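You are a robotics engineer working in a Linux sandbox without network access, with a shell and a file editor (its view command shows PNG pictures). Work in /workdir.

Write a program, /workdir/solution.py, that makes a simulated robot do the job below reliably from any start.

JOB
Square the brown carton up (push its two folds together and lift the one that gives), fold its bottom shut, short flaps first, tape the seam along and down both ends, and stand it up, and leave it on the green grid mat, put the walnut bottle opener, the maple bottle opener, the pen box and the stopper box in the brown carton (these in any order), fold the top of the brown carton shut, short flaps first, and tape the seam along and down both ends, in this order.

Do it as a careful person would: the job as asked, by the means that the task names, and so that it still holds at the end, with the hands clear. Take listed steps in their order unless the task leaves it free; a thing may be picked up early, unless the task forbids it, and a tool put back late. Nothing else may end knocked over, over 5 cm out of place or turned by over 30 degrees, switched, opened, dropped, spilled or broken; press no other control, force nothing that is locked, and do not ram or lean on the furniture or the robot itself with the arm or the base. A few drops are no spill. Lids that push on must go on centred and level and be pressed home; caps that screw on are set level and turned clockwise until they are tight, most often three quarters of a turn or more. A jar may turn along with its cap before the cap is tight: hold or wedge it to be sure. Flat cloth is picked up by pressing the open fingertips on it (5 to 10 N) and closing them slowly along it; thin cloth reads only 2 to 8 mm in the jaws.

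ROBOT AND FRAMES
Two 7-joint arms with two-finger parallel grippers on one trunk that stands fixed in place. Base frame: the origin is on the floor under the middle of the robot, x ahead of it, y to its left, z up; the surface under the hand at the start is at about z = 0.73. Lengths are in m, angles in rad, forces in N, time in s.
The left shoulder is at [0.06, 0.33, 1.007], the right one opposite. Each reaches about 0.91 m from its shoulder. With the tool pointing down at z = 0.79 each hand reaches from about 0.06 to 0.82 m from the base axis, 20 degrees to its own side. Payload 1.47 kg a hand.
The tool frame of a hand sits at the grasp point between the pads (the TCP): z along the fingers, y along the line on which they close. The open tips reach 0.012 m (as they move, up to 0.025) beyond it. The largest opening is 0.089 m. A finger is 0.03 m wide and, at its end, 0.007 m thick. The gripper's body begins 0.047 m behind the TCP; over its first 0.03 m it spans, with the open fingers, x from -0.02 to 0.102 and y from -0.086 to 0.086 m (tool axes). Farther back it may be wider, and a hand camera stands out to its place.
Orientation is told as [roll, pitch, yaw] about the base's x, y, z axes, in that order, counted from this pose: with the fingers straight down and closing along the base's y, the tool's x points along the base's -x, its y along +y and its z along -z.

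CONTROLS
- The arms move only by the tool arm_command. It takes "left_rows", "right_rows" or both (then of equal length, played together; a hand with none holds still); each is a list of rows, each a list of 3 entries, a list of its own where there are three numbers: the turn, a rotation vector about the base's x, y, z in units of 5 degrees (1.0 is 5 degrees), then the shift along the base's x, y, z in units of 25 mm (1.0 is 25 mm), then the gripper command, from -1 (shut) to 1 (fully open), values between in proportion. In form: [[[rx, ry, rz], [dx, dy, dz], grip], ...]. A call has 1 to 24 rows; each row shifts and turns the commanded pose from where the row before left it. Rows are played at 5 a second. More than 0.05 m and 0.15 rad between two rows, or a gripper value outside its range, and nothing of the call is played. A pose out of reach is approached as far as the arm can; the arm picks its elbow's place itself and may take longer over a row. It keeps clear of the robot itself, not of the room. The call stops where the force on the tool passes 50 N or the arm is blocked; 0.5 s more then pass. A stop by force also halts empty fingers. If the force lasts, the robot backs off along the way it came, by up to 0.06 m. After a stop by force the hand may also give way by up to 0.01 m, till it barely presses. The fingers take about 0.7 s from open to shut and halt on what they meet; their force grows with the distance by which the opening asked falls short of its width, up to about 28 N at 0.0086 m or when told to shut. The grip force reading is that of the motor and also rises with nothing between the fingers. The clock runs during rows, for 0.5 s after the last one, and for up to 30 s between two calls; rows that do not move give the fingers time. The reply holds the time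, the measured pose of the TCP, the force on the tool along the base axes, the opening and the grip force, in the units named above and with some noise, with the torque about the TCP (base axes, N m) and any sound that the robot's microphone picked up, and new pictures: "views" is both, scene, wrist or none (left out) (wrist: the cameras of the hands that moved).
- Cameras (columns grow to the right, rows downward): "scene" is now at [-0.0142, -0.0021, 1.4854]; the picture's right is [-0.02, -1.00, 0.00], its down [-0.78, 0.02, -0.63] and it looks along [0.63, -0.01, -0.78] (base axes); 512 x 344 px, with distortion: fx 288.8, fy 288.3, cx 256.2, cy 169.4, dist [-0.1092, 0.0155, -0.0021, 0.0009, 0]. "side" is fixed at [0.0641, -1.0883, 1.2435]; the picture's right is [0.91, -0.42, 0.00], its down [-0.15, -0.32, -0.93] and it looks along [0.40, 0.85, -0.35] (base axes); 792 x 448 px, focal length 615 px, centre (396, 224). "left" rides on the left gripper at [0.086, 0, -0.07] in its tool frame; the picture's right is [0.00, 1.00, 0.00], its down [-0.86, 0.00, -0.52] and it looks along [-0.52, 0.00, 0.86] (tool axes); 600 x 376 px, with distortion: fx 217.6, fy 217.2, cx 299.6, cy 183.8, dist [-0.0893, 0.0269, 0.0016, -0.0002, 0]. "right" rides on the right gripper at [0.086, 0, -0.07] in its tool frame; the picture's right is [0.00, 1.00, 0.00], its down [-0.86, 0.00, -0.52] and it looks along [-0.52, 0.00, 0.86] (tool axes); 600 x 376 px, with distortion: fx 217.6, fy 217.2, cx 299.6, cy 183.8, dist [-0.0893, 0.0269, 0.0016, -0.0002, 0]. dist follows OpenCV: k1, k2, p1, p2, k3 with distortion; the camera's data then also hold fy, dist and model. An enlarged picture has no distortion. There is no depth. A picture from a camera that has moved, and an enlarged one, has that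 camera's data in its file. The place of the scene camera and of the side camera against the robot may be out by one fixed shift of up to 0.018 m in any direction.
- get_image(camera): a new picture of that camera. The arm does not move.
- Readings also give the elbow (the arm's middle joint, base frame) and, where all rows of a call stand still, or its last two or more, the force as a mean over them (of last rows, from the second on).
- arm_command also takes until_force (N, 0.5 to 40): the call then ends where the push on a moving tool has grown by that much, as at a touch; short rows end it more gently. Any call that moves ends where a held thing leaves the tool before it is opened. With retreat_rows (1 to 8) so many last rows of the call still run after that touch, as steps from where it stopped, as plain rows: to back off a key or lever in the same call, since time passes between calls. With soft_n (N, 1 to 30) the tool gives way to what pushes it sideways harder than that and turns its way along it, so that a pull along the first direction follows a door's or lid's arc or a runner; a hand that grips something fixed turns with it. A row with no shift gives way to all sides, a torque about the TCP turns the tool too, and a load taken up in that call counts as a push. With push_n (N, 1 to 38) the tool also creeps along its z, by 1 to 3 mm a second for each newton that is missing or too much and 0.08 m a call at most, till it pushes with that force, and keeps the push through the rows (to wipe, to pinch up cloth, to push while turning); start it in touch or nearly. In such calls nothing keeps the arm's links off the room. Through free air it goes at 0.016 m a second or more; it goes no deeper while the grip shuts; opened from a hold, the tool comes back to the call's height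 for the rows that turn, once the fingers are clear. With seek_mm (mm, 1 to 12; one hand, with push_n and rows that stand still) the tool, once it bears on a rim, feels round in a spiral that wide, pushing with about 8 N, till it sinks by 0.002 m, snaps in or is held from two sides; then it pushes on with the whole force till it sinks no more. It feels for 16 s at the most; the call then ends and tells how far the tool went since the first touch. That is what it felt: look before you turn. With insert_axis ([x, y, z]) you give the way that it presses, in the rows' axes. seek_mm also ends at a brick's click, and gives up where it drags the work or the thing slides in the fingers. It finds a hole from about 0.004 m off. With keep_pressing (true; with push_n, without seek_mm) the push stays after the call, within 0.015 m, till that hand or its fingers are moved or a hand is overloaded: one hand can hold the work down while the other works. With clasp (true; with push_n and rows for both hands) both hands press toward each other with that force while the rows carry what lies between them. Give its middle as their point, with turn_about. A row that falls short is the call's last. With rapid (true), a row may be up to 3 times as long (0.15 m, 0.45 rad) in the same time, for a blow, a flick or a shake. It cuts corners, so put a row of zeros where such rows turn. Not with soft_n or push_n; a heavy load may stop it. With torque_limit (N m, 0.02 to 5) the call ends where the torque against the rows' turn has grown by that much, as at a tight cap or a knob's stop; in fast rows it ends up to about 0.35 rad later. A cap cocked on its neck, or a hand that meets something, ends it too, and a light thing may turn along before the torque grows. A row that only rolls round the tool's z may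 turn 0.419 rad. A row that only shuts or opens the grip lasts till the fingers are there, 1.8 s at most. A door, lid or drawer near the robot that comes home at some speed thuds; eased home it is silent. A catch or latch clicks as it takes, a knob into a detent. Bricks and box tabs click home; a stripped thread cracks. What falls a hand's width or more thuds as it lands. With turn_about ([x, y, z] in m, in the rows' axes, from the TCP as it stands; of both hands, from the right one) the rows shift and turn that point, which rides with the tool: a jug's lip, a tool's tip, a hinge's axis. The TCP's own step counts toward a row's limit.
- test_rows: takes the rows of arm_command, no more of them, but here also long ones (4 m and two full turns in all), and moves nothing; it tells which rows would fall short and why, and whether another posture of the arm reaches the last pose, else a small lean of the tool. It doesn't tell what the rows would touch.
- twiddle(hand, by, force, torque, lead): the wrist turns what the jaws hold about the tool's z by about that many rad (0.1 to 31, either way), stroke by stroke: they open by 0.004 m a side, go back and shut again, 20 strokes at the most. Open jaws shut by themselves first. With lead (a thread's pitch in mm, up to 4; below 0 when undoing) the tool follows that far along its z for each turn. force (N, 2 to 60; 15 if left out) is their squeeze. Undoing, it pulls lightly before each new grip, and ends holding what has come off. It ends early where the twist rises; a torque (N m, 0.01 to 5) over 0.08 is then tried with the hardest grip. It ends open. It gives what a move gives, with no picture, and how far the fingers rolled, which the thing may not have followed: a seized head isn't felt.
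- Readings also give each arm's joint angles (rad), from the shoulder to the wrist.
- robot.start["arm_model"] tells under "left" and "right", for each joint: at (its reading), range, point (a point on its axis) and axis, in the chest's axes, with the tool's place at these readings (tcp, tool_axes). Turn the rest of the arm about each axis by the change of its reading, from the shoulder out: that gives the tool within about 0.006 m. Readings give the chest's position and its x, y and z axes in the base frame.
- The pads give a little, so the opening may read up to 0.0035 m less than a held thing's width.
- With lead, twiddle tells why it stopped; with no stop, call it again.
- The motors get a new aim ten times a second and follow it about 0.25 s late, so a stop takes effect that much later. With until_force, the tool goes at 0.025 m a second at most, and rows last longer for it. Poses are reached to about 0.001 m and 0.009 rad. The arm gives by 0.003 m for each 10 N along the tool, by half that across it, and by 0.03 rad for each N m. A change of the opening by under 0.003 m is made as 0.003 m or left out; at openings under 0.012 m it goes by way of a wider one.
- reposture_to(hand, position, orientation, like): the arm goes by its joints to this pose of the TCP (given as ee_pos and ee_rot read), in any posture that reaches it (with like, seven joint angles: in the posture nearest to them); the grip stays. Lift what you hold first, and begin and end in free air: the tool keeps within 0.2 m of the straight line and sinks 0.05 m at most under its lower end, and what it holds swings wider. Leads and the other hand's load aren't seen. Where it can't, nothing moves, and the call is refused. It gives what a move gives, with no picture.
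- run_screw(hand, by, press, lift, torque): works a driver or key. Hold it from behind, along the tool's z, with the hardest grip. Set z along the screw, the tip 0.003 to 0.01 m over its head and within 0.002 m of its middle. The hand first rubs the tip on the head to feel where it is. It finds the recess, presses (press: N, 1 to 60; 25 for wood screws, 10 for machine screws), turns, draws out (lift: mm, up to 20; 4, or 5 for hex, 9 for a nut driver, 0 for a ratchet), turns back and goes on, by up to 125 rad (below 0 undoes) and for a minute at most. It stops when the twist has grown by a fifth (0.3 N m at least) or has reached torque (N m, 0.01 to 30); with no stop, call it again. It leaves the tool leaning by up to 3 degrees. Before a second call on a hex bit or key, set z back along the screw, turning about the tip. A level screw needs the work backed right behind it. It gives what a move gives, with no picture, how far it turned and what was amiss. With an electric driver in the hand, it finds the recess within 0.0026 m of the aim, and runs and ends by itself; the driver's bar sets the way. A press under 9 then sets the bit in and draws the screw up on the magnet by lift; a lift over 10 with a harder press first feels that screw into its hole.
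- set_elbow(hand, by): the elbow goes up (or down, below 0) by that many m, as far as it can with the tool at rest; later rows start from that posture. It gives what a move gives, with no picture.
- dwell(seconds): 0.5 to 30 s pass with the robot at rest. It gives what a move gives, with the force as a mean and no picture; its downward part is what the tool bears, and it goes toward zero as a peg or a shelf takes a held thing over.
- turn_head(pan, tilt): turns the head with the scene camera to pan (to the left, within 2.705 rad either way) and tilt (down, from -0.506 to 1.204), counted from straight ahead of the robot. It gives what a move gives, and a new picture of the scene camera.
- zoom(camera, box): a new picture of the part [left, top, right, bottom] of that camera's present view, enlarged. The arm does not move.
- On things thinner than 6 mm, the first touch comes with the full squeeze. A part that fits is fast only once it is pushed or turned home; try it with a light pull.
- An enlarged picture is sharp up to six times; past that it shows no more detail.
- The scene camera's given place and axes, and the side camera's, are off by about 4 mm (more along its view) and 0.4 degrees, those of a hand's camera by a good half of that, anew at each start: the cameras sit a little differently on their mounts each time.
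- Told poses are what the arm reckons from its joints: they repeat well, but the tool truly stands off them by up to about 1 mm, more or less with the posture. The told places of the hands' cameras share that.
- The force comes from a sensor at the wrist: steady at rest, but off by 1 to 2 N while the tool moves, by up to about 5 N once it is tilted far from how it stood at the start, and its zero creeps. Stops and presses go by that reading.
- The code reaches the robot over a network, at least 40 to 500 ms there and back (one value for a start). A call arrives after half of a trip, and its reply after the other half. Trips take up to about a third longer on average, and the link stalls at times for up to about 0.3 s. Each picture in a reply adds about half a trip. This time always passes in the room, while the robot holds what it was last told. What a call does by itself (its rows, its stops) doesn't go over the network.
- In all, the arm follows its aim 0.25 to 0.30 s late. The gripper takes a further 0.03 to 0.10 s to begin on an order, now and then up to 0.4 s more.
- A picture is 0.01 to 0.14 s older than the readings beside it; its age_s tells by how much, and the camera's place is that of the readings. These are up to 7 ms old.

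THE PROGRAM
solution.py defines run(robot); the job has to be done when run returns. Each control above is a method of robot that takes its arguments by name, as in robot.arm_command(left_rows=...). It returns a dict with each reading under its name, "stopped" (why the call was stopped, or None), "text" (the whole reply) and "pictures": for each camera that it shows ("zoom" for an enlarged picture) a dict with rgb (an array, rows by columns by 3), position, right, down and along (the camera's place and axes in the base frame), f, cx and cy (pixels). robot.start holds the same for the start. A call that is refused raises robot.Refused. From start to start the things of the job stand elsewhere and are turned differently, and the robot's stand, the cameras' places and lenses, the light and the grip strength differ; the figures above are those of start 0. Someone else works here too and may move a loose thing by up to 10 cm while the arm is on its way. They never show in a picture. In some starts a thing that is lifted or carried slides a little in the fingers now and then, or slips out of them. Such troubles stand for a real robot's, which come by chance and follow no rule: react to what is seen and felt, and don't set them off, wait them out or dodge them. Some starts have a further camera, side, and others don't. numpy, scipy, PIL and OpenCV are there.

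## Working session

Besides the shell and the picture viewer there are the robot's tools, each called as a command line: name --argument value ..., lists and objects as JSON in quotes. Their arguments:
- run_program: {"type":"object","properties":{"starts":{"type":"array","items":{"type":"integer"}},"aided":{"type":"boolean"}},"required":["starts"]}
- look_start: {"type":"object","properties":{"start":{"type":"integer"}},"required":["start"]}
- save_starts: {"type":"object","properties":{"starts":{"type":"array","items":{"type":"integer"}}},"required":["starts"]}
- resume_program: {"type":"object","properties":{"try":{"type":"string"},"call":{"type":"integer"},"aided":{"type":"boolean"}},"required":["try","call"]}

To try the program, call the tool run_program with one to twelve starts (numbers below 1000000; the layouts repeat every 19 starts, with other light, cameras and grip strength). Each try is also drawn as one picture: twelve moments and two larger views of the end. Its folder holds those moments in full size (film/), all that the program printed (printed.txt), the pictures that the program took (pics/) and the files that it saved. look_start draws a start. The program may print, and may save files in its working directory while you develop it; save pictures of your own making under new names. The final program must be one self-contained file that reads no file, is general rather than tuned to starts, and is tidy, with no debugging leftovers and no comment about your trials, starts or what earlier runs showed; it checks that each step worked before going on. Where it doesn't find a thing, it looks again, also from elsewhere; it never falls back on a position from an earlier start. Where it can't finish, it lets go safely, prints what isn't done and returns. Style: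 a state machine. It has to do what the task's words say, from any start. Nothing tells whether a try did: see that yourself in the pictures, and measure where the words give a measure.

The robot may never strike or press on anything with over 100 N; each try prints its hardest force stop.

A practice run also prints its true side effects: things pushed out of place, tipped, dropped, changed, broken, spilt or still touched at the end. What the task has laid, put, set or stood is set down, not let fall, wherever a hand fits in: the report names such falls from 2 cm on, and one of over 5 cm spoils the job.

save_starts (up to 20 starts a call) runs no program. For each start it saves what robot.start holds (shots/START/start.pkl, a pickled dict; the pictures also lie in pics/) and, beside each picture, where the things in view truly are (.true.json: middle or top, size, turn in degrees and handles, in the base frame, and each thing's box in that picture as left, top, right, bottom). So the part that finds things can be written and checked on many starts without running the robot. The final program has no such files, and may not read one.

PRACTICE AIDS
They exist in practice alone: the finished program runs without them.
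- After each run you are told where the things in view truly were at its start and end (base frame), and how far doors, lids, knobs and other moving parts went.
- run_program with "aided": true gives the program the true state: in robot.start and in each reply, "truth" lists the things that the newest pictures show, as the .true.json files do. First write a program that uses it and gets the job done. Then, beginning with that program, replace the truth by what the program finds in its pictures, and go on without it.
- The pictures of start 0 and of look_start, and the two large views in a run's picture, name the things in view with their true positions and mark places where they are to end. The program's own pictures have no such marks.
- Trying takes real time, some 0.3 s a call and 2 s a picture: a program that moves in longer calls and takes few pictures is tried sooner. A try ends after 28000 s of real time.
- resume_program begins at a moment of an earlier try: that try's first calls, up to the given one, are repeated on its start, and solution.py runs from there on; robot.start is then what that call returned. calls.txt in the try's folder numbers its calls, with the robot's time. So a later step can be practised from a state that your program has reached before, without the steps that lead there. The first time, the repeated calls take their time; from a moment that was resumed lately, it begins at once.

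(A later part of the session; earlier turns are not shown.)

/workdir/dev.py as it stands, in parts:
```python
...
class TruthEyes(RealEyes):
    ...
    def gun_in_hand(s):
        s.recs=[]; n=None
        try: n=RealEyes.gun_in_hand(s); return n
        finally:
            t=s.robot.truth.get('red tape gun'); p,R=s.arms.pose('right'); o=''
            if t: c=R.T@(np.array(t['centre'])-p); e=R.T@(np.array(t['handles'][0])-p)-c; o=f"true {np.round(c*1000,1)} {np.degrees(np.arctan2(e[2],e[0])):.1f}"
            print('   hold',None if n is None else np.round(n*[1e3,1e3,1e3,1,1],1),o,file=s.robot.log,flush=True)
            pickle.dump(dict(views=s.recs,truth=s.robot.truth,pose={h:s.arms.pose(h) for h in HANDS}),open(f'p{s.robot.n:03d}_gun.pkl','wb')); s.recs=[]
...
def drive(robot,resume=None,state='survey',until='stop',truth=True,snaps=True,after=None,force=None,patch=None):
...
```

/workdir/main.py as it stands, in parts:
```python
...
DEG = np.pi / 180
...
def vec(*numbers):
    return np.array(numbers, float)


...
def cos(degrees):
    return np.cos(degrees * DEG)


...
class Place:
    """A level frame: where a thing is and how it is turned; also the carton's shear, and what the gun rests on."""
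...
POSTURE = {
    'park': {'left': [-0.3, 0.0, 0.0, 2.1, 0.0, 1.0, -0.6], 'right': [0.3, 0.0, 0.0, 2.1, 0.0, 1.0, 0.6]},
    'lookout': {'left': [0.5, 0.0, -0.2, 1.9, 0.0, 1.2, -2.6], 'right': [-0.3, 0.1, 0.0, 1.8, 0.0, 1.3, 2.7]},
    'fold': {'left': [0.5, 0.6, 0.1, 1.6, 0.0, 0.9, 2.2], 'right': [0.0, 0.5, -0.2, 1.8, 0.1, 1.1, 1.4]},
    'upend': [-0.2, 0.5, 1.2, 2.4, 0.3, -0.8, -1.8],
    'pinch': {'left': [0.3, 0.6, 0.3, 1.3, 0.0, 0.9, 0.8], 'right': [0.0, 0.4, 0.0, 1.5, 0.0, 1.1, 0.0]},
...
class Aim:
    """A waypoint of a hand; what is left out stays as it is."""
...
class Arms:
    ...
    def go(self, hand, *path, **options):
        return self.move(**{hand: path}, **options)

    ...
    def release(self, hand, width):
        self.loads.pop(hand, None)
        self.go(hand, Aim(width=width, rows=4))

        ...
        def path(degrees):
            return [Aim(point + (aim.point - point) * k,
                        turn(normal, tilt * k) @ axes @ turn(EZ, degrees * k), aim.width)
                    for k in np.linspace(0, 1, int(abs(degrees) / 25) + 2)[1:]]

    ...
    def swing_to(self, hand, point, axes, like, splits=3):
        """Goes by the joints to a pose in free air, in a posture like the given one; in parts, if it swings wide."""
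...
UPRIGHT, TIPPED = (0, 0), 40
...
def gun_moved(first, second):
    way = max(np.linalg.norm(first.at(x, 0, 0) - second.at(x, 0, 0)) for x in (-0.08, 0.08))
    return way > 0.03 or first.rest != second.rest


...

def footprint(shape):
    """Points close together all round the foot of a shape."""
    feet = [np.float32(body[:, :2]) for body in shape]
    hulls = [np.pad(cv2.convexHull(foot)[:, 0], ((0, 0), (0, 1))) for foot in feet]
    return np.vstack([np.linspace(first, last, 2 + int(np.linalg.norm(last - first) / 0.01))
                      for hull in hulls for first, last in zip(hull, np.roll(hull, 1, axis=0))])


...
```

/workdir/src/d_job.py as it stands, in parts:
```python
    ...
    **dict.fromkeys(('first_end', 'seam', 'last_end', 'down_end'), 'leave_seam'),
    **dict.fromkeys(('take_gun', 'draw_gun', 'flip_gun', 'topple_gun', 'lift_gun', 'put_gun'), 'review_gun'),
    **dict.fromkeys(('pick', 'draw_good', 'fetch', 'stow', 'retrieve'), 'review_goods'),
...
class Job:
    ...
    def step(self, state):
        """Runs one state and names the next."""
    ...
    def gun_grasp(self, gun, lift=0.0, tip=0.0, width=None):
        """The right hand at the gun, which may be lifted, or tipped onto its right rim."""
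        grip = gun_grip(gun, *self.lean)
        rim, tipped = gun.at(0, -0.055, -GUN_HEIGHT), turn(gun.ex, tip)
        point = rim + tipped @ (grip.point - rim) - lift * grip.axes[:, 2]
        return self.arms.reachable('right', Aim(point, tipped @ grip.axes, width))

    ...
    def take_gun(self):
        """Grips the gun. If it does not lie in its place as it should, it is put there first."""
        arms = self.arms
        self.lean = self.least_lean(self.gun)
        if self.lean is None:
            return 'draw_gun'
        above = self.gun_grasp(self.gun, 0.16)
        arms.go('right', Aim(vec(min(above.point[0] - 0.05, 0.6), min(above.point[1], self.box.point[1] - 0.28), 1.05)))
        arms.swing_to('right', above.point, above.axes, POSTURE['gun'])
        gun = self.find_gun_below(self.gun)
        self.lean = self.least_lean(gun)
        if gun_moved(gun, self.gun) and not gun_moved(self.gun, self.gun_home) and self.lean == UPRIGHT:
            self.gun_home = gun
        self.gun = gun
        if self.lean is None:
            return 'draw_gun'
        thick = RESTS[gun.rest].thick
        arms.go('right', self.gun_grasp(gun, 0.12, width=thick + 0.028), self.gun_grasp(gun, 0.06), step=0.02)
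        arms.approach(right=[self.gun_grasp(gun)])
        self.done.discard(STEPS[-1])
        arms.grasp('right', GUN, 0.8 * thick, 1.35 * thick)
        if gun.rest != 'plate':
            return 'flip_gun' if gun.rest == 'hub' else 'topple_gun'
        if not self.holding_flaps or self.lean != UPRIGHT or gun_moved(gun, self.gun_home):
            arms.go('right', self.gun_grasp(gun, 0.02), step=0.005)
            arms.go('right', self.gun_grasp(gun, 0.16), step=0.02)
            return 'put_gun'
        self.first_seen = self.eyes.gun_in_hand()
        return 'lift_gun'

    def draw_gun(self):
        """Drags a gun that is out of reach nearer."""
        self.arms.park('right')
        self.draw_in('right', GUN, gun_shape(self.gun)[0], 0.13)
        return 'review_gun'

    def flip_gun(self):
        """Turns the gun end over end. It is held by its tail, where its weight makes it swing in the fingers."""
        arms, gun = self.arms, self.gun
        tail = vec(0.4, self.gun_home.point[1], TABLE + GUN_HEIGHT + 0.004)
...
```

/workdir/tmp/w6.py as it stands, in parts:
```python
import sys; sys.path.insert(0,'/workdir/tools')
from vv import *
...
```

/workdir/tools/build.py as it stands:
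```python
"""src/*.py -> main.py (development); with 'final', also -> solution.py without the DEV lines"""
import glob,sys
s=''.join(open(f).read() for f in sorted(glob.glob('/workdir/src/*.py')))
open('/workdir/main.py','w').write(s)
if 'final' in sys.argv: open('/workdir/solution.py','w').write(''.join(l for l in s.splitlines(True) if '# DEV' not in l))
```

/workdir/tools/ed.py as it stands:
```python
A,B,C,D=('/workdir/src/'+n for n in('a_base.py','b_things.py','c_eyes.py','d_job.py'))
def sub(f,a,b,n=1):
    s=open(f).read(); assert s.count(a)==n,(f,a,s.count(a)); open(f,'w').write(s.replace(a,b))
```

```bash
cd /workdir; awk '/^82 /{p=1} /^92 /{p=0} /^164 /{p=1} /^185 /{p=0} p' runs/099_start253/log.txt | cut -c1-200 | head -50; echo -----; awk '/^187 /{p=1} /^195 /{p=0} p' runs/099_start257/log.txt | cut -c1-260 | head -12; echo ----; grep -h "hold " runs/099_start254/log.txt
```

```text
82 take_gun:1452 t206 l15N R[0.477 -0.493 0.762] F[1.0 -0.7 0.1] w22 
   hold [-59.1 -16.7  -0.4   1.1  -0. ] true [-59.2  17.2   2.5] 0.0
== lift_gun
84 lift_gun:1508 t210 l16N R[0.475 -0.522 0.798] F[-0.6 -0.4 -4.1] w22  [tape in [-61, 16, 11]]
85 lift_gun:1512 t216 l16N R[0.587 -0.544 0.95] F[-1.3 -0.2 -3.8] w22  [tape in [-61, 17, 23]]
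86 lift_gun:1512 t218 l16N R[0.624 -0.551 0.974] F[0.1 -0.3 -4.3] w22  [tape in [-58, 18, 37]]
87 lift_gun:1514 t221 l16N R[0.624 -0.611 0.955] F[-0.2 -0.8 -3.7] w22 q[-0.3 0.4 -0.2 2.3 0.0 -0.7 1.3] e[0.21 -0.38 1.26] 
   hold None true [-58.1  18.1  37. ] -35.9
!! lift_gun: the tape gun is not in the fingers as it should be
== review_gun
== put_gun
91 put_gun:1606 t225 l16N R[0.55 -0.64 0.981] F[0.0 -0.5 -4.3] w22 q[-0.5 0.1 -0.1 2.1 0.3 0.5 1.8] e[0.12 -0.37 1.3] bb90 fb90 lb90 lw89 rb90 c[0.474, -0.172, 0.854] y-76.0 t90
164 find_gun_below:1426 t397 R[0.544 -0.402 0.909] F[-0.1 -0.2 0.2] w89 !J6=-1.45 
   see tape gun right 1 q79/48/35/35/50 n80 [0] err [ 1.2 -1. ] 0.8 sh90
166 take_gun:1449 t402 R[0.519 -0.37 0.822] F[-0.2 -0.5 0.2] w50 
167 take_gun:1450 t406 R[0.52 -0.369 0.761] F[-0.3 -0.5 -0.2] w50 
168 take_gun:1452 t408 R[0.52 -0.368 0.763] F[-1.2 -0.3 0.9] w22 
169 take_gun:1456 t409 R[0.52 -0.369 0.782] F[0.0 -0.1 -4.0] w22  [tape in [-59, 17, 3]]
170 take_gun:1457 t411 R[0.519 -0.368 0.922] F[-0.1 -0.2 -4.2] w22 !J6=-1.42 
== put_gun
171 put_gun:1606 t413 R[0.702 -0.341 1.292] F[-0.2 -0.8 -4.8] w22 q[-2.0 -0.6 1.4 1.6 -1.5 -0.6 0.7] e[0.17 -0.22 1.26] 
172 reposture_to REFUSED it found no way there; nothing moved
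173 reposture_to REFUSED it found no way there; nothing moved
!! put_gun: it found no way there; nothing moved
== review_gun
== put_gun
175 reposture_to REFUSED it found no way there; nothing moved
176 reposture_to REFUSED it found no way there; nothing moved
177 put_gun:1606 t416 R[0.677 -0.402 1.468] F[-0.2 0.3 -4.3] w22 q[-1.9 -0.4 1.2 1.5 -1.2 -0.3 0.9] e[0.14 -0.25 1.28] 
178 put_gun:1606 t417 R[0.624 -0.519 1.515] F[-0.2 -1.3 -4.6] w22 q[-1.8 -0.3 1.1 1.5 -0.9 -0.1 1.1] e[0.12 -0.28 1.29] 
179 put_gun:1606 t419 R[0.541 -0.718 1.384] F[0.2 -0.6 -4.1] w22 q[-1.4 -0.1 0.7 1.6 -0.5 0.4 1.5] e[0.1 -0.32 1.3] 
180 put_gun:1606 t423 R[0.476 -0.522 0.958] F[-0.3 -0.5 -4.3] w22 q[-0.8 0.3 0.1 1.8 0.5 1.5 2.4] e[0.16 -0.42 1.27] 
181 put_gun:1607 t426 R[0.476 -0.524 0.809] F[0.2 -0.9 -4.2] w22 
182 put_gun:1608 t430 R[0.478 -0.494 0.768] F[-0.1 -0.4 -4.1] w22 
183 put_gun:1610 t432 R[0.478 -0.495 0.763] F[0.6 -0.4 -2.6] w22  stopped in row 3 (right hand): the force on the tool changed by as much as was asked; the 
184 put_gun:1611 t433 R[0.479 -0.494 0.763] F[0.1 -0.3 -0.1] w50  [tape at [539, -481, 759] y-3 t0]
-----
187 pick:1749 t421 L[0.397 0.348 0.761] F[0.4 -0.8 -0.1] w47 
188 pick:1753 t424 L[0.338 0.384 0.962] F[0.5 -1.0 -1.1] w47  [map in [10, -1, 27]]
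== stow
189 to_hub:1803 t426 L[0.495 0.228 1.02] F[0.1 -1.2 -0.9] w47 q[-0.1 -0.2 0.1 2.2 0.6 1.1 -1.6] e[0.05 0.33 1.3] 
   see standing carton scene 1 q92 n222 [90, 0, -1, 0, 1] err [-0.1 -1. ] -0.0 sh90
191 reaching_in:1821 t430 L[0.529 -0.12 0.985] F[0.1 -1.2 -1.0] w47 bb90 fb90? lb89? lw89 rb89 r7? map[0, -41, 237]/1/5 c[0.6, -0.081, 0.78] y-75.0 t90
192 reaching_in:1823 t436 L[0.526 -0.122 0.86] F[-0.1 -1.3 -1.0] w47 bb90 fb90 lb89? lw89? rb89 r7? map[-4, -41, 111]/3/3 c[0.599, -0.081, 0.78] y-75.0 t90 stopped in row 18 (left hand): the force on the tool changed by as much as was asked; the 
193 reaching_in:1828 t439 L[0.53 -0.119 0.985] F[0.2 -1.1 -1.1] w47 bb90 fb90? lb89? lw89 rb89 r7? map[1, -42, 237]/1/5 c[0.599, -0.081, 0.78] y-75.0 t90
!! stow: the left hand met something on its way into the carton
== review_goods
----
   hold [-58.9 -18.1   0.5   0.4  -0.1] true [-59.1  17.    3.8] -0.1
   hold [-59.2 -17.8  -0.2   1.2  -0.6] true [-58.1  17.5   3.7] 0.4
   hold [-59.4 -17.8   0.    0.7  -0.7] true [-58.7  17.7   3.6] 0.2
   hold [-58.6 -18.   -0.    0.4  -0.3] true [-58.6  16.7   3.2] -0.1
   hold [-58.8 -17.8  -1.4   1.1  -0.5] true [-57.9  17.8   3.1] -0.3
   hold [-58.9 -17.7  -0.6   0.6  -0.6] true [-58.1  18.1   3. ] 0.4
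```

View /workdir/runs/099_start253/film.png

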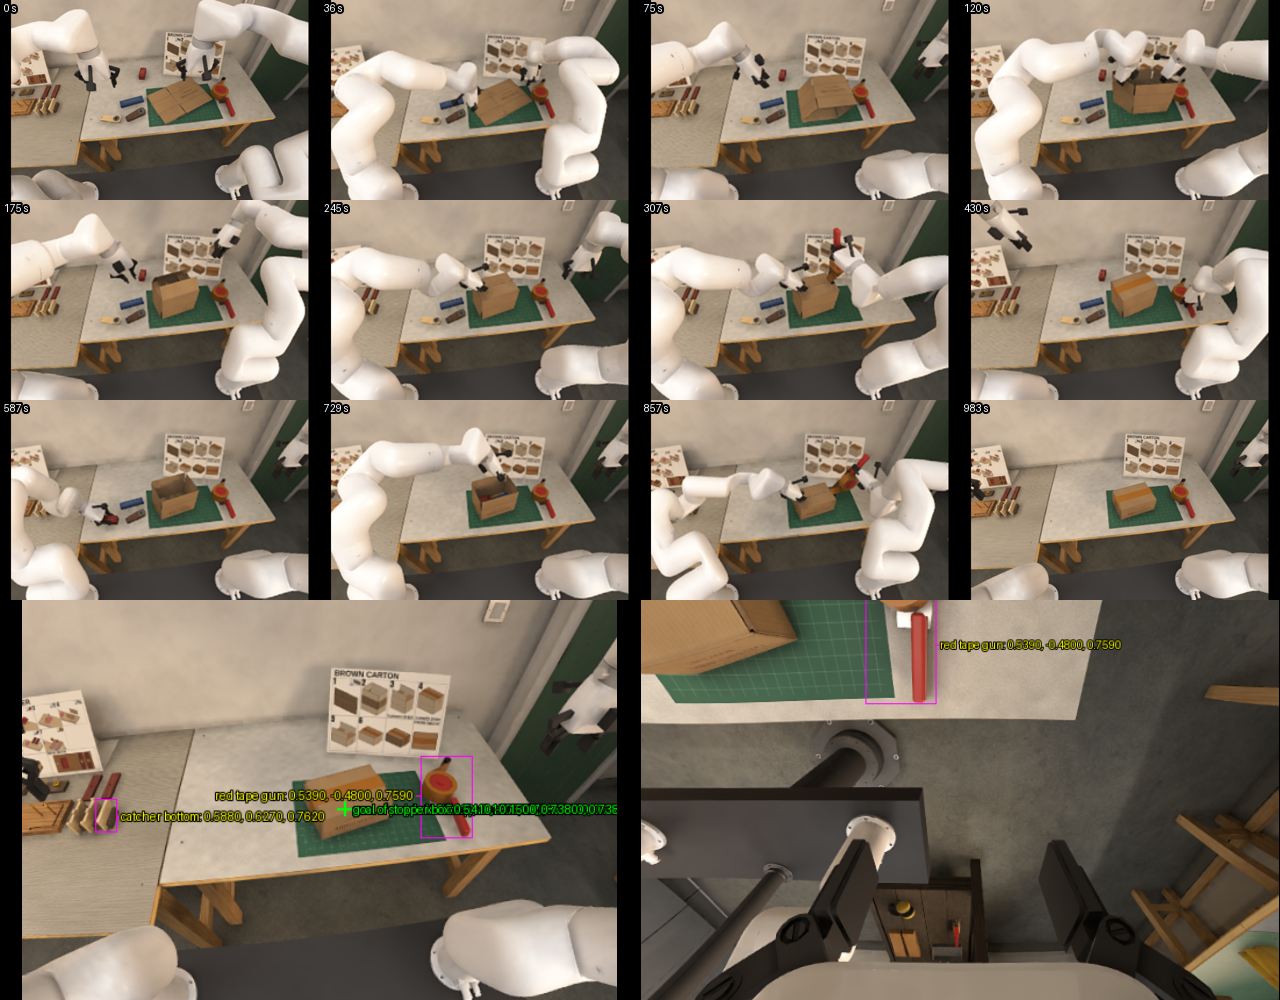

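```bash
cd /workdir && tools/py - <<'E'
import sys; sys.path.insert(0,'/workdir/tools')
from ed import *
sub(B,'''def footprint(shape):''','''def gun_posture(gun):
    """Joint angles for a grip on the gun. The wrist can follow a large turn of it only one way round."""
    *arm, roll = POSTURE['gun']
    return [*arm, roll if cos(gun.yaw) > cos(35) else roll - gun.yaw % 360 * DEG]


def footprint(shape):''')
sub(D,"arms.swing_to('right', above.point, above.axes, POSTURE['gun'])","arms.swing_to('right', above.point, above.axes, gun_posture(self.gun))")
sub(D,'''        if not self.holding_flaps or self.lean != UPRIGHT or gun_moved(gun, self.gun_home):
            arms.go('right', self.gun_grasp(gun, 0.02), step=0.005)
            arms.go('right', self.gun_grasp(gun, 0.16), step=0.02)
            return 'put_gun'
        self.first_seen = self.eyes.gun_in_hand()
        return 'lift_gun'
''','''        if not self.holding_flaps or self.lean != UPRIGHT or gun_moved(gun, self.gun_home):
            return 'fetch_gun'
        self.first_seen = self.eyes.gun_in_hand()
        return 'lift_gun'

    def fetch_gun(self):
        """Lifts a gun that is out of place. If it has to be turned round, that is done well away from the carton."""
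        arms, gun, home = self.arms, self.gun, self.gun_home
        arms.go('right', self.gun_grasp(gun, 0.02), step=0.005)
        arms.go('right', self.gun_grasp(gun, 0.16), step=0.02)
        if cos(gun.yaw - home.yaw) < cos(45):
            clear = vec(0.5, self.box.point[1] - 0.37, 0.93)
            arms.go('right', Aim(clear), step=0.02)
            arms.swing_to('right', clear, self.gun_grasp(home).axes, POSTURE['gun'])
        return 'put_gun'
''')
sub(D,"""    **dict.fromkeys(('take_gun', 'draw_gun', 'flip_gun', 'topple_gun', 'lift_gun', 'put_gun'), 'review_gun'),""",
"""    **dict.fromkeys(('take_gun', 'fetch_gun', 'draw_gun', 'flip_gun', 'topple_gun', 'lift_gun', 'put_gun'),
                    'review_gun'),""")
E
python3 tools/build.py; cat > tmp/exp_yaw.py <<'E'
import sys; sys.path.insert(0,'/workdir')
from dev import *
CASES=[]
def after(job):
    arms=job.arms; log=job.robot.log
    for dx,dy,yaw in CASES:
        print('#### case',dx,dy,yaw,file=log); print('\n## case',dx,dy,yaw,end=' ')
        home=job.gun_home; goal=Place(*(home.point+vec(dx,dy,0)),yaw)
        job.lean=UPRIGHT
        arms.go('right',job.gun_grasp(job.gun,0.02),step=0.005); arms.go('right',job.gun_grasp(job.gun,0.16),step=0.02)
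        clear=vec(0.5,job.box.point[1]-0.37,0.93); arms.go('right',Aim(clear),step=0.02)
        arms.swing_to('right',clear,job.gun_grasp(goal).axes,gun_posture(goal))
        arms.go('right',job.gun_grasp(goal,0.16),job.gun_grasp(goal,0.01),step=0.02); arms.go('right',job.gun_grasp(goal,-0.002),step=0.003,touch=7); arms.release('right',0.05)
        print('#### laid',file=log)
        state='review_gun'; job.visits.clear()
        while state not in('lift_gun','stop','check_tape'):
            print(f'{job.robot.n}:{state}',end=' '); print('==',state,file=log); job.now=state; state=job.step(state)
        if state!='lift_gun': break
E
cat > solution.py <<'E'
import sys; sys.path[:0]=['/workdir','/workdir/tmp']
from dev import *
import exp_yaw
exp_yaw.CASES[:]=[(0.0,-0.05,-45),(0.05,-0.03,-90),(-0.03,-0.08,-135),(0.03,-0.1,170),(0.05,-0.15,100),(0.1,0.03,-70)]
def run(robot): drive(robot,resume='/workdir/runs/099_start248/m083_lift_gun.pkl',until='lift_gun',snaps=False,after=exp_yaw.after)
E
ls runs/099_start248 | grep lift_gun
```

```text
m083_lift_gun.pkl
m291_lift_gun.pkl
```

resume_program --try "099_start248" --call 83 --aided true

```text
start 248: the program ran to its end; ended at 307 s after 44 calls; force stops 0; side effects: carton back bottom is still touched; carton front bottom is still touched; picture: runs/100_start248/film.png
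truly, at the start (base frame, m): brown carton middle [0.494, -0.11, 0.732], turned -74.0 degrees; green grid mat top [0.538, -0.21, 0.73], turned -90.0 degrees; walnut bottle opener middle [0.477, 0.09, 0.741], turned -67.0 degrees; brown carton inside top [0.453, -0.121, 0.808], turned -74.0 degrees; maple bottle opener middle [0.51, 0.238, 0.741], turned 153.0 degrees; pen box middle [0.648, 0.09, 0.743], turned 175.0 degrees; stopper box middle [0.744, 0.119, 0.749], turned -105.0 degrees; brown carton back bottom flap middle [0.452, -0.278, 0.741], turned to 0.0 degrees (shut 90.0, open 0.0); brown carton right bottom flap middle [0.465, -0.31, 0.734], turned to -0.0 degrees (shut 90.0, open 0.0); brown carton front bottom flap middle [0.411, -0.134, 0.732], turned to 0.0 degrees (shut 90.0, open 0.0); brown carton back wall middle [0.535, -0.254, 0.741], turned to 178.0 degrees (shut 90.0, open 0.0); brown carton left bottom flap middle [0.405, -0.099, 0.738], turned to 0.0 degrees (shut 90.0, open 0.0); brown carton right wall middle [0.544, -0.288, 0.734], turned to 2.0 degrees (shut 90.0, open 0.0); brown carton left wall middle [0.484, -0.076, 0.738], turned to 2.0 degrees (shut 90.0, open 0.0); brown carton back top flap middle [0.618, -0.231, 0.741], turned to 0.0 degrees (shut 90.0, open 0.0); brown carton right top flap middle [0.624, -0.266, 0.734], turned to -0.0 degrees (shut 90.0, open 0.0)
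truly, at the end (base frame, m): brown carton middle [0.478, -0.169, 0.854], turned -76.0 degrees; green grid mat top [0.538, -0.21, 0.73], turned -90.0 degrees; walnut bottle opener middle [0.477, 0.09, 0.741], turned -67.0 degrees; brown carton inside top [0.552, -0.15, 0.896], turned -76.0 degrees; maple bottle opener middle [0.51, 0.238, 0.741], turned 153.0 degrees; pen box middle [0.648, 0.09, 0.743], turned 175.0 degrees; stopper box middle [0.744, 0.119, 0.749], turned -105.0 degrees; brown carton left bottom flap middle [0.535, -0.079, 0.899], turned to 89.5 degrees (shut 90.0, open 0.0); brown carton left wall middle [0.526, -0.042, 0.854], turned to 89.9 degrees (shut 90.0, open 0.0); brown carton back bottom flap middle [0.59, -0.141, 0.904], turned to 87.2 degrees (shut 90.0, open 0.0); brown carton front bottom flap middle [0.515, -0.16, 0.904], turned to 87.7 degrees (shut 90.0, open 0.0); brown carton back wall middle [0.627, -0.132, 0.854], turned to 90.1 degrees (shut 90.0, open 0.0); red tape gun middle [0.593, -0.568, 0.757], turned -63.0 degrees; brown carton right bottom flap middle [0.57, -0.222, 0.899], turned to 89.5 degrees (shut 90.0, open 0.0); brown carton left top flap middle [0.525, -0.041, 0.772], turned to -1.1 degrees (shut 90.0, open 0.0); brown carton back top flap middle [0.626, -0.132, 0.768], turned to 1.5 degrees (shut 90.0, open 0.0)
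truly, parts that move: brown carton back bottom flap turns from 90 (shut) to 0 (open) degrees: 0 at the start, -14.3 to 90.3 on the way, 87.2 at the end; brown carton right bottom flap turns from 90 (shut) to 0 (open) degrees: -0 at the start, -0.6 to 91.7 on the way, 89.5 at the end; brown carton front bottom flap turns from 90 (shut) to 0 (open) degrees: 0 at the start, 0 to 90.3 on the way, 87.7 at the end; brown carton back wall turns from 90 (shut) to 0 (open) degrees: 178 at the start, 46 to 178 on the way, 90.1 at the end; brown carton left bottom flap turns from 90 (shut) to 0 (open) degrees: 0 at the start, -0.5 to 91.9 on the way, 89.5 at the end; brown carton right wall turns from 90 (shut) to 0 (open) degrees: 2 at the start, 2 to 134 on the way, 89.9 at the end; brown carton left wall turns from 90 (shut) to 0 (open) degrees: 2 at the start, 2 to 134 on the way, 89.9 at the end; brown carton back top flap turns from 90 (shut) to 0 (open) degrees: 0 at the start, 0 to 1.7 on the way, 1.5 at the end

## case 0.0 -0.05 -45 90:review_gun 94:take_gun 101:fetch_gun 105:put_gun 113:take_gun 
## case 0.05 -0.03 -90 TROUBLE the tape gun slipped out of the right hand
real 115
```

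```bash
cd /workdir && cat tmp/exp_yaw.py && cat solution.py && tail -60 runs/100_start248/log.txt | cut -c1-200 | head -80
```

```text
import sys; sys.path.insert(0,'/workdir')
from dev import *
CASES=[]
def after(job):
    arms=job.arms; log=job.robot.log
    for dx,dy,yaw in CASES:
        print('#### case',dx,dy,yaw,file=log); print('\n## case',dx,dy,yaw,end=' ')
        home=job.gun_home; goal=Place(*(home.point+vec(dx,dy,0)),yaw)
        job.lean=UPRIGHT
        arms.go('right',job.gun_grasp(job.gun,0.02),step=0.005); arms.go('right',job.gun_grasp(job.gun,0.16),step=0.02)
        clear=vec(0.5,job.box.point[1]-0.37,0.93); arms.go('right',Aim(clear),step=0.02)
        arms.swing_to('right',clear,job.gun_grasp(goal).axes,gun_posture(goal))
        arms.go('right',job.gun_grasp(goal,0.16),job.gun_grasp(goal,0.01),step=0.02); arms.go('right',job.gun_grasp(goal,-0.002),step=0.003,touch=7); arms.release('right',0.05)
        print('#### laid',file=log)
        state='review_gun'; job.visits.clear()
        while state not in('lift_gun','stop','check_tape'):
            print(f'{job.robot.n}:{state}',end=' '); print('==',state,file=log); job.now=state; state=job.step(state)
        if state!='lift_gun': break
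import sys; sys.path[:0]=['/workdir','/workdir/tmp']
from dev import *
import exp_yaw
exp_yaw.CASES[:]=[(0.0,-0.05,-45),(0.05,-0.03,-90),(-0.03,-0.08,-135),(0.03,-0.1,170),(0.05,-0.15,100),(0.1,0.03,-70)]
def run(robot): drive(robot,resume='/workdir/runs/099_start248/m083_lift_gun.pkl',until='lift_gun',snaps=False,after=exp_yaw.after)
#### case 0.0 -0.05 -45
84 after:10 t201 l16N R[0.556 -0.589 0.782] F[0.1 -0.1 -3.8] w22 bb90 fb90 lb90 lw89 rb90 c[0.478, -0.169, 0.854] y-76.0 t90
85 after:10 t203 l16N R[0.556 -0.589 0.922] F[-0.2 0.3 -4.1] w22 
86 after:11 t205 l16N R[0.5 -0.518 0.93] F[0.1 0.1 -4.1] w22 
87 after:12 t212 l16N R[0.5 -0.518 0.93] F[0.1 -0.1 -4.2] w22 q[-0.4 0.1 0.0 2.1 -0.0 1.0 -2.7] e[0.13 -0.36 1.3] 
88 after:13 t215 l16N R[0.556 -0.58 0.773] F[-0.2 -0.1 -3.6] w22 !J7=-2.86 
89 after:13 t216 l16N R[0.557 -0.58 0.762] F[1.2 -0.1 -0.2] w22 !J7=-2.85 
90 after:13 t219 l16N R[0.556 -0.58 0.763] F[0.1 0.1 0.1] w50 !J7=-2.85  [tape at [610, -609, 759] y-45 t0]
#### laid
== review_gun
91 back_off:978 t221 l16N R[0.555 -0.58 0.763] F[0.2 0.1 0.1] w70 !J7=-2.85 
92 back_off:982 t224 l16N R[0.556 -0.58 1.038] F[0.0 0.0 0.0] w70 !J7=-2.83 
93 back_off:984 t228 l16N R[0.36 -0.56 1.12] F[0.1 -0.3 0.2] w70 q[0.0 -0.4 -0.5 1.9 -0.2 1.6 -0.5] e[-0.01 -0.36 1.3] 
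   see tape gun scene 1 q57/34/29/20/25 n19 [0] err [-0.6 -0.9] 0.4 sh90
== take_gun
95 take_gun:1446 t234 l16N R[0.504 -0.579 1.051] F[0.0 -0.2 0.0] w70 
96 take_gun:1447 t238 l16N R[0.555 -0.579 0.922] F[0.1 0.1 -0.1] w70 !J7=-2.86 q[-0.4 0.3 -0.1 1.8 0.0 1.1 -2.9] e[0.19 -0.39 1.27] 
97 find_gun_below:1433 t239 l16N R[0.583 -0.608 0.909] F[0.2 -0.2 0.2] w89 !J7=-2.88 
   see tape gun right 1 q84/50/42/30/46 n92 [0] err [-0.6 -0.2] 0.4 sh90
99 take_gun:1456 t244 l16N R[0.554 -0.58 0.823] F[0.4 -0.2 0.3] w50 !J7=-2.85 
100 take_gun:1457 t247 l16N R[0.554 -0.579 0.762] F[0.0 -0.2 0.3] w50 !J7=-2.85 
101 take_gun:1459 t249 l16N R[0.554 -0.579 0.762] F[-0.2 0.6 0.1] w22 !J7=-2.85 
== fetch_gun
102 fetch_gun:1470 t250 l16N R[0.554 -0.579 0.782] F[0.3 0.0 -4.0] w22 !J7=-2.85  [tape in [-60, 17, 3]]
103 fetch_gun:1471 t252 l16N R[0.554 -0.579 0.922] F[0.1 0.0 -4.1] w22 !J7=-2.84 
104 fetch_gun:1474 t254 l16N R[0.499 -0.519 0.93] F[0.2 -0.1 -4.1] w22 
105 fetch_gun:1475 t261 l16N R[0.5 -0.519 0.93] F[0.1 0.0 -4.3] w22 q[-0.2 0.1 -0.2 2.1 0.0 1.0 2.5] e[0.13 -0.35 1.3] 
== put_gun
106 put_gun:1622 t263 l16N R[0.533 -0.619 0.959] F[0.0 0.3 -4.2] w22 q[-0.8 0.9 0.1 0.8 0.4 2.0 2.3] e[0.25 -0.51 1.15] 
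107 put_gun:1623 t265 l16N R[0.551 -0.618 0.81] F[0.1 -0.1 -4.1] w22 
108 put_gun:1624 t270 l16N R[0.555 -0.589 0.768] F[0.3 -0.1 -3.9] w22 
109 put_gun:1626 t271 l16N R[0.556 -0.588 0.763] F[0.3 0.5 -0.4] w22 
110 put_gun:1627 t273 l16N R[0.556 -0.589 0.763] F[0.0 -0.2 0.0] w50  [tape at [612, -559, 759] y12 t0]
111 put_gun:1628 t275 l15N R[0.556 -0.589 0.833] F[0.3 0.0 -0.1] w50 
112 find_gun_below:1433 t276 l16N R[0.595 -0.581 0.909] F[0.1 -0.1 -0.2] w89 
   see tape gun right 1 q85/46/35/34/34 n96 [0] err [1.1 0.5] -0.1 sh90
== take_gun
114 take_gun:1446 t281 l16N R[0.508 -0.587 1.051] F[0.1 0.0 0.4] w89 
115 take_gun:1447 t282 l16N R[0.558 -0.588 0.922] F[0.2 -0.1 0.0] w89 q[-0.4 0.3 -0.1 1.7 0.0 1.1 2.4] e[0.19 -0.39 1.26] 
116 find_gun_below:1433 t283 l16N R[0.597 -0.579 0.91] F[0.0 0.0 -0.3] w89 
   see tape gun right 1 q84/48/35/40/40 n93 [0] err [0.3 0.9] 0.0 sh90
118 take_gun:1456 t287 l16N R[0.556 -0.586 0.822] F[0.3 -0.1 0.1] w50 
119 take_gun:1457 t290 l16N R[0.557 -0.587 0.762] F[0.0 -0.2 0.2] w50 
120 take_gun:1459 t292 l16N R[0.556 -0.587 0.762] F[0.3 -0.1 -0.1] w22 
   hold [-60.9 -16.7   0.7   0.8   0.8] true [-59.3  16.9   3.3] 0.0
#### case 0.05 -0.03 -90
122 after:10 t294 l16N R[0.556 -0.587 0.782] F[0.0 0.0 -3.8] w22  [tape in [-59, 17, 4]]
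123 after:10 t296 l16N R[0.556 -0.587 0.922] F[0.0 0.1 -4.4] w22 
124 after:11 t298 l16N R[0.5 -0.518 0.93] F[-0.1 0.0 -4.3] w22 
125 after:12 t304 l16N R[0.5 -0.518 0.93] F[0.2 -0.1 -4.3] w22 q[-0.4 0.1 0.0 2.1 -0.0 1.0 -2.0] e[0.13 -0.36 1.3] 
126 after:13 t307 l6N R[0.643 -0.531 0.879] F[0.2 -0.1 0.1] w0 bb87 fb87 lb89 lw89 rb89 c[0.478, -0.169, 0.854] y-76.0 t90 [tape in [-37, -51, 122]] heard: thud stopped in row 11 (right hand): the hel
TROUBLE the tape gun slipped out of the right hand
```

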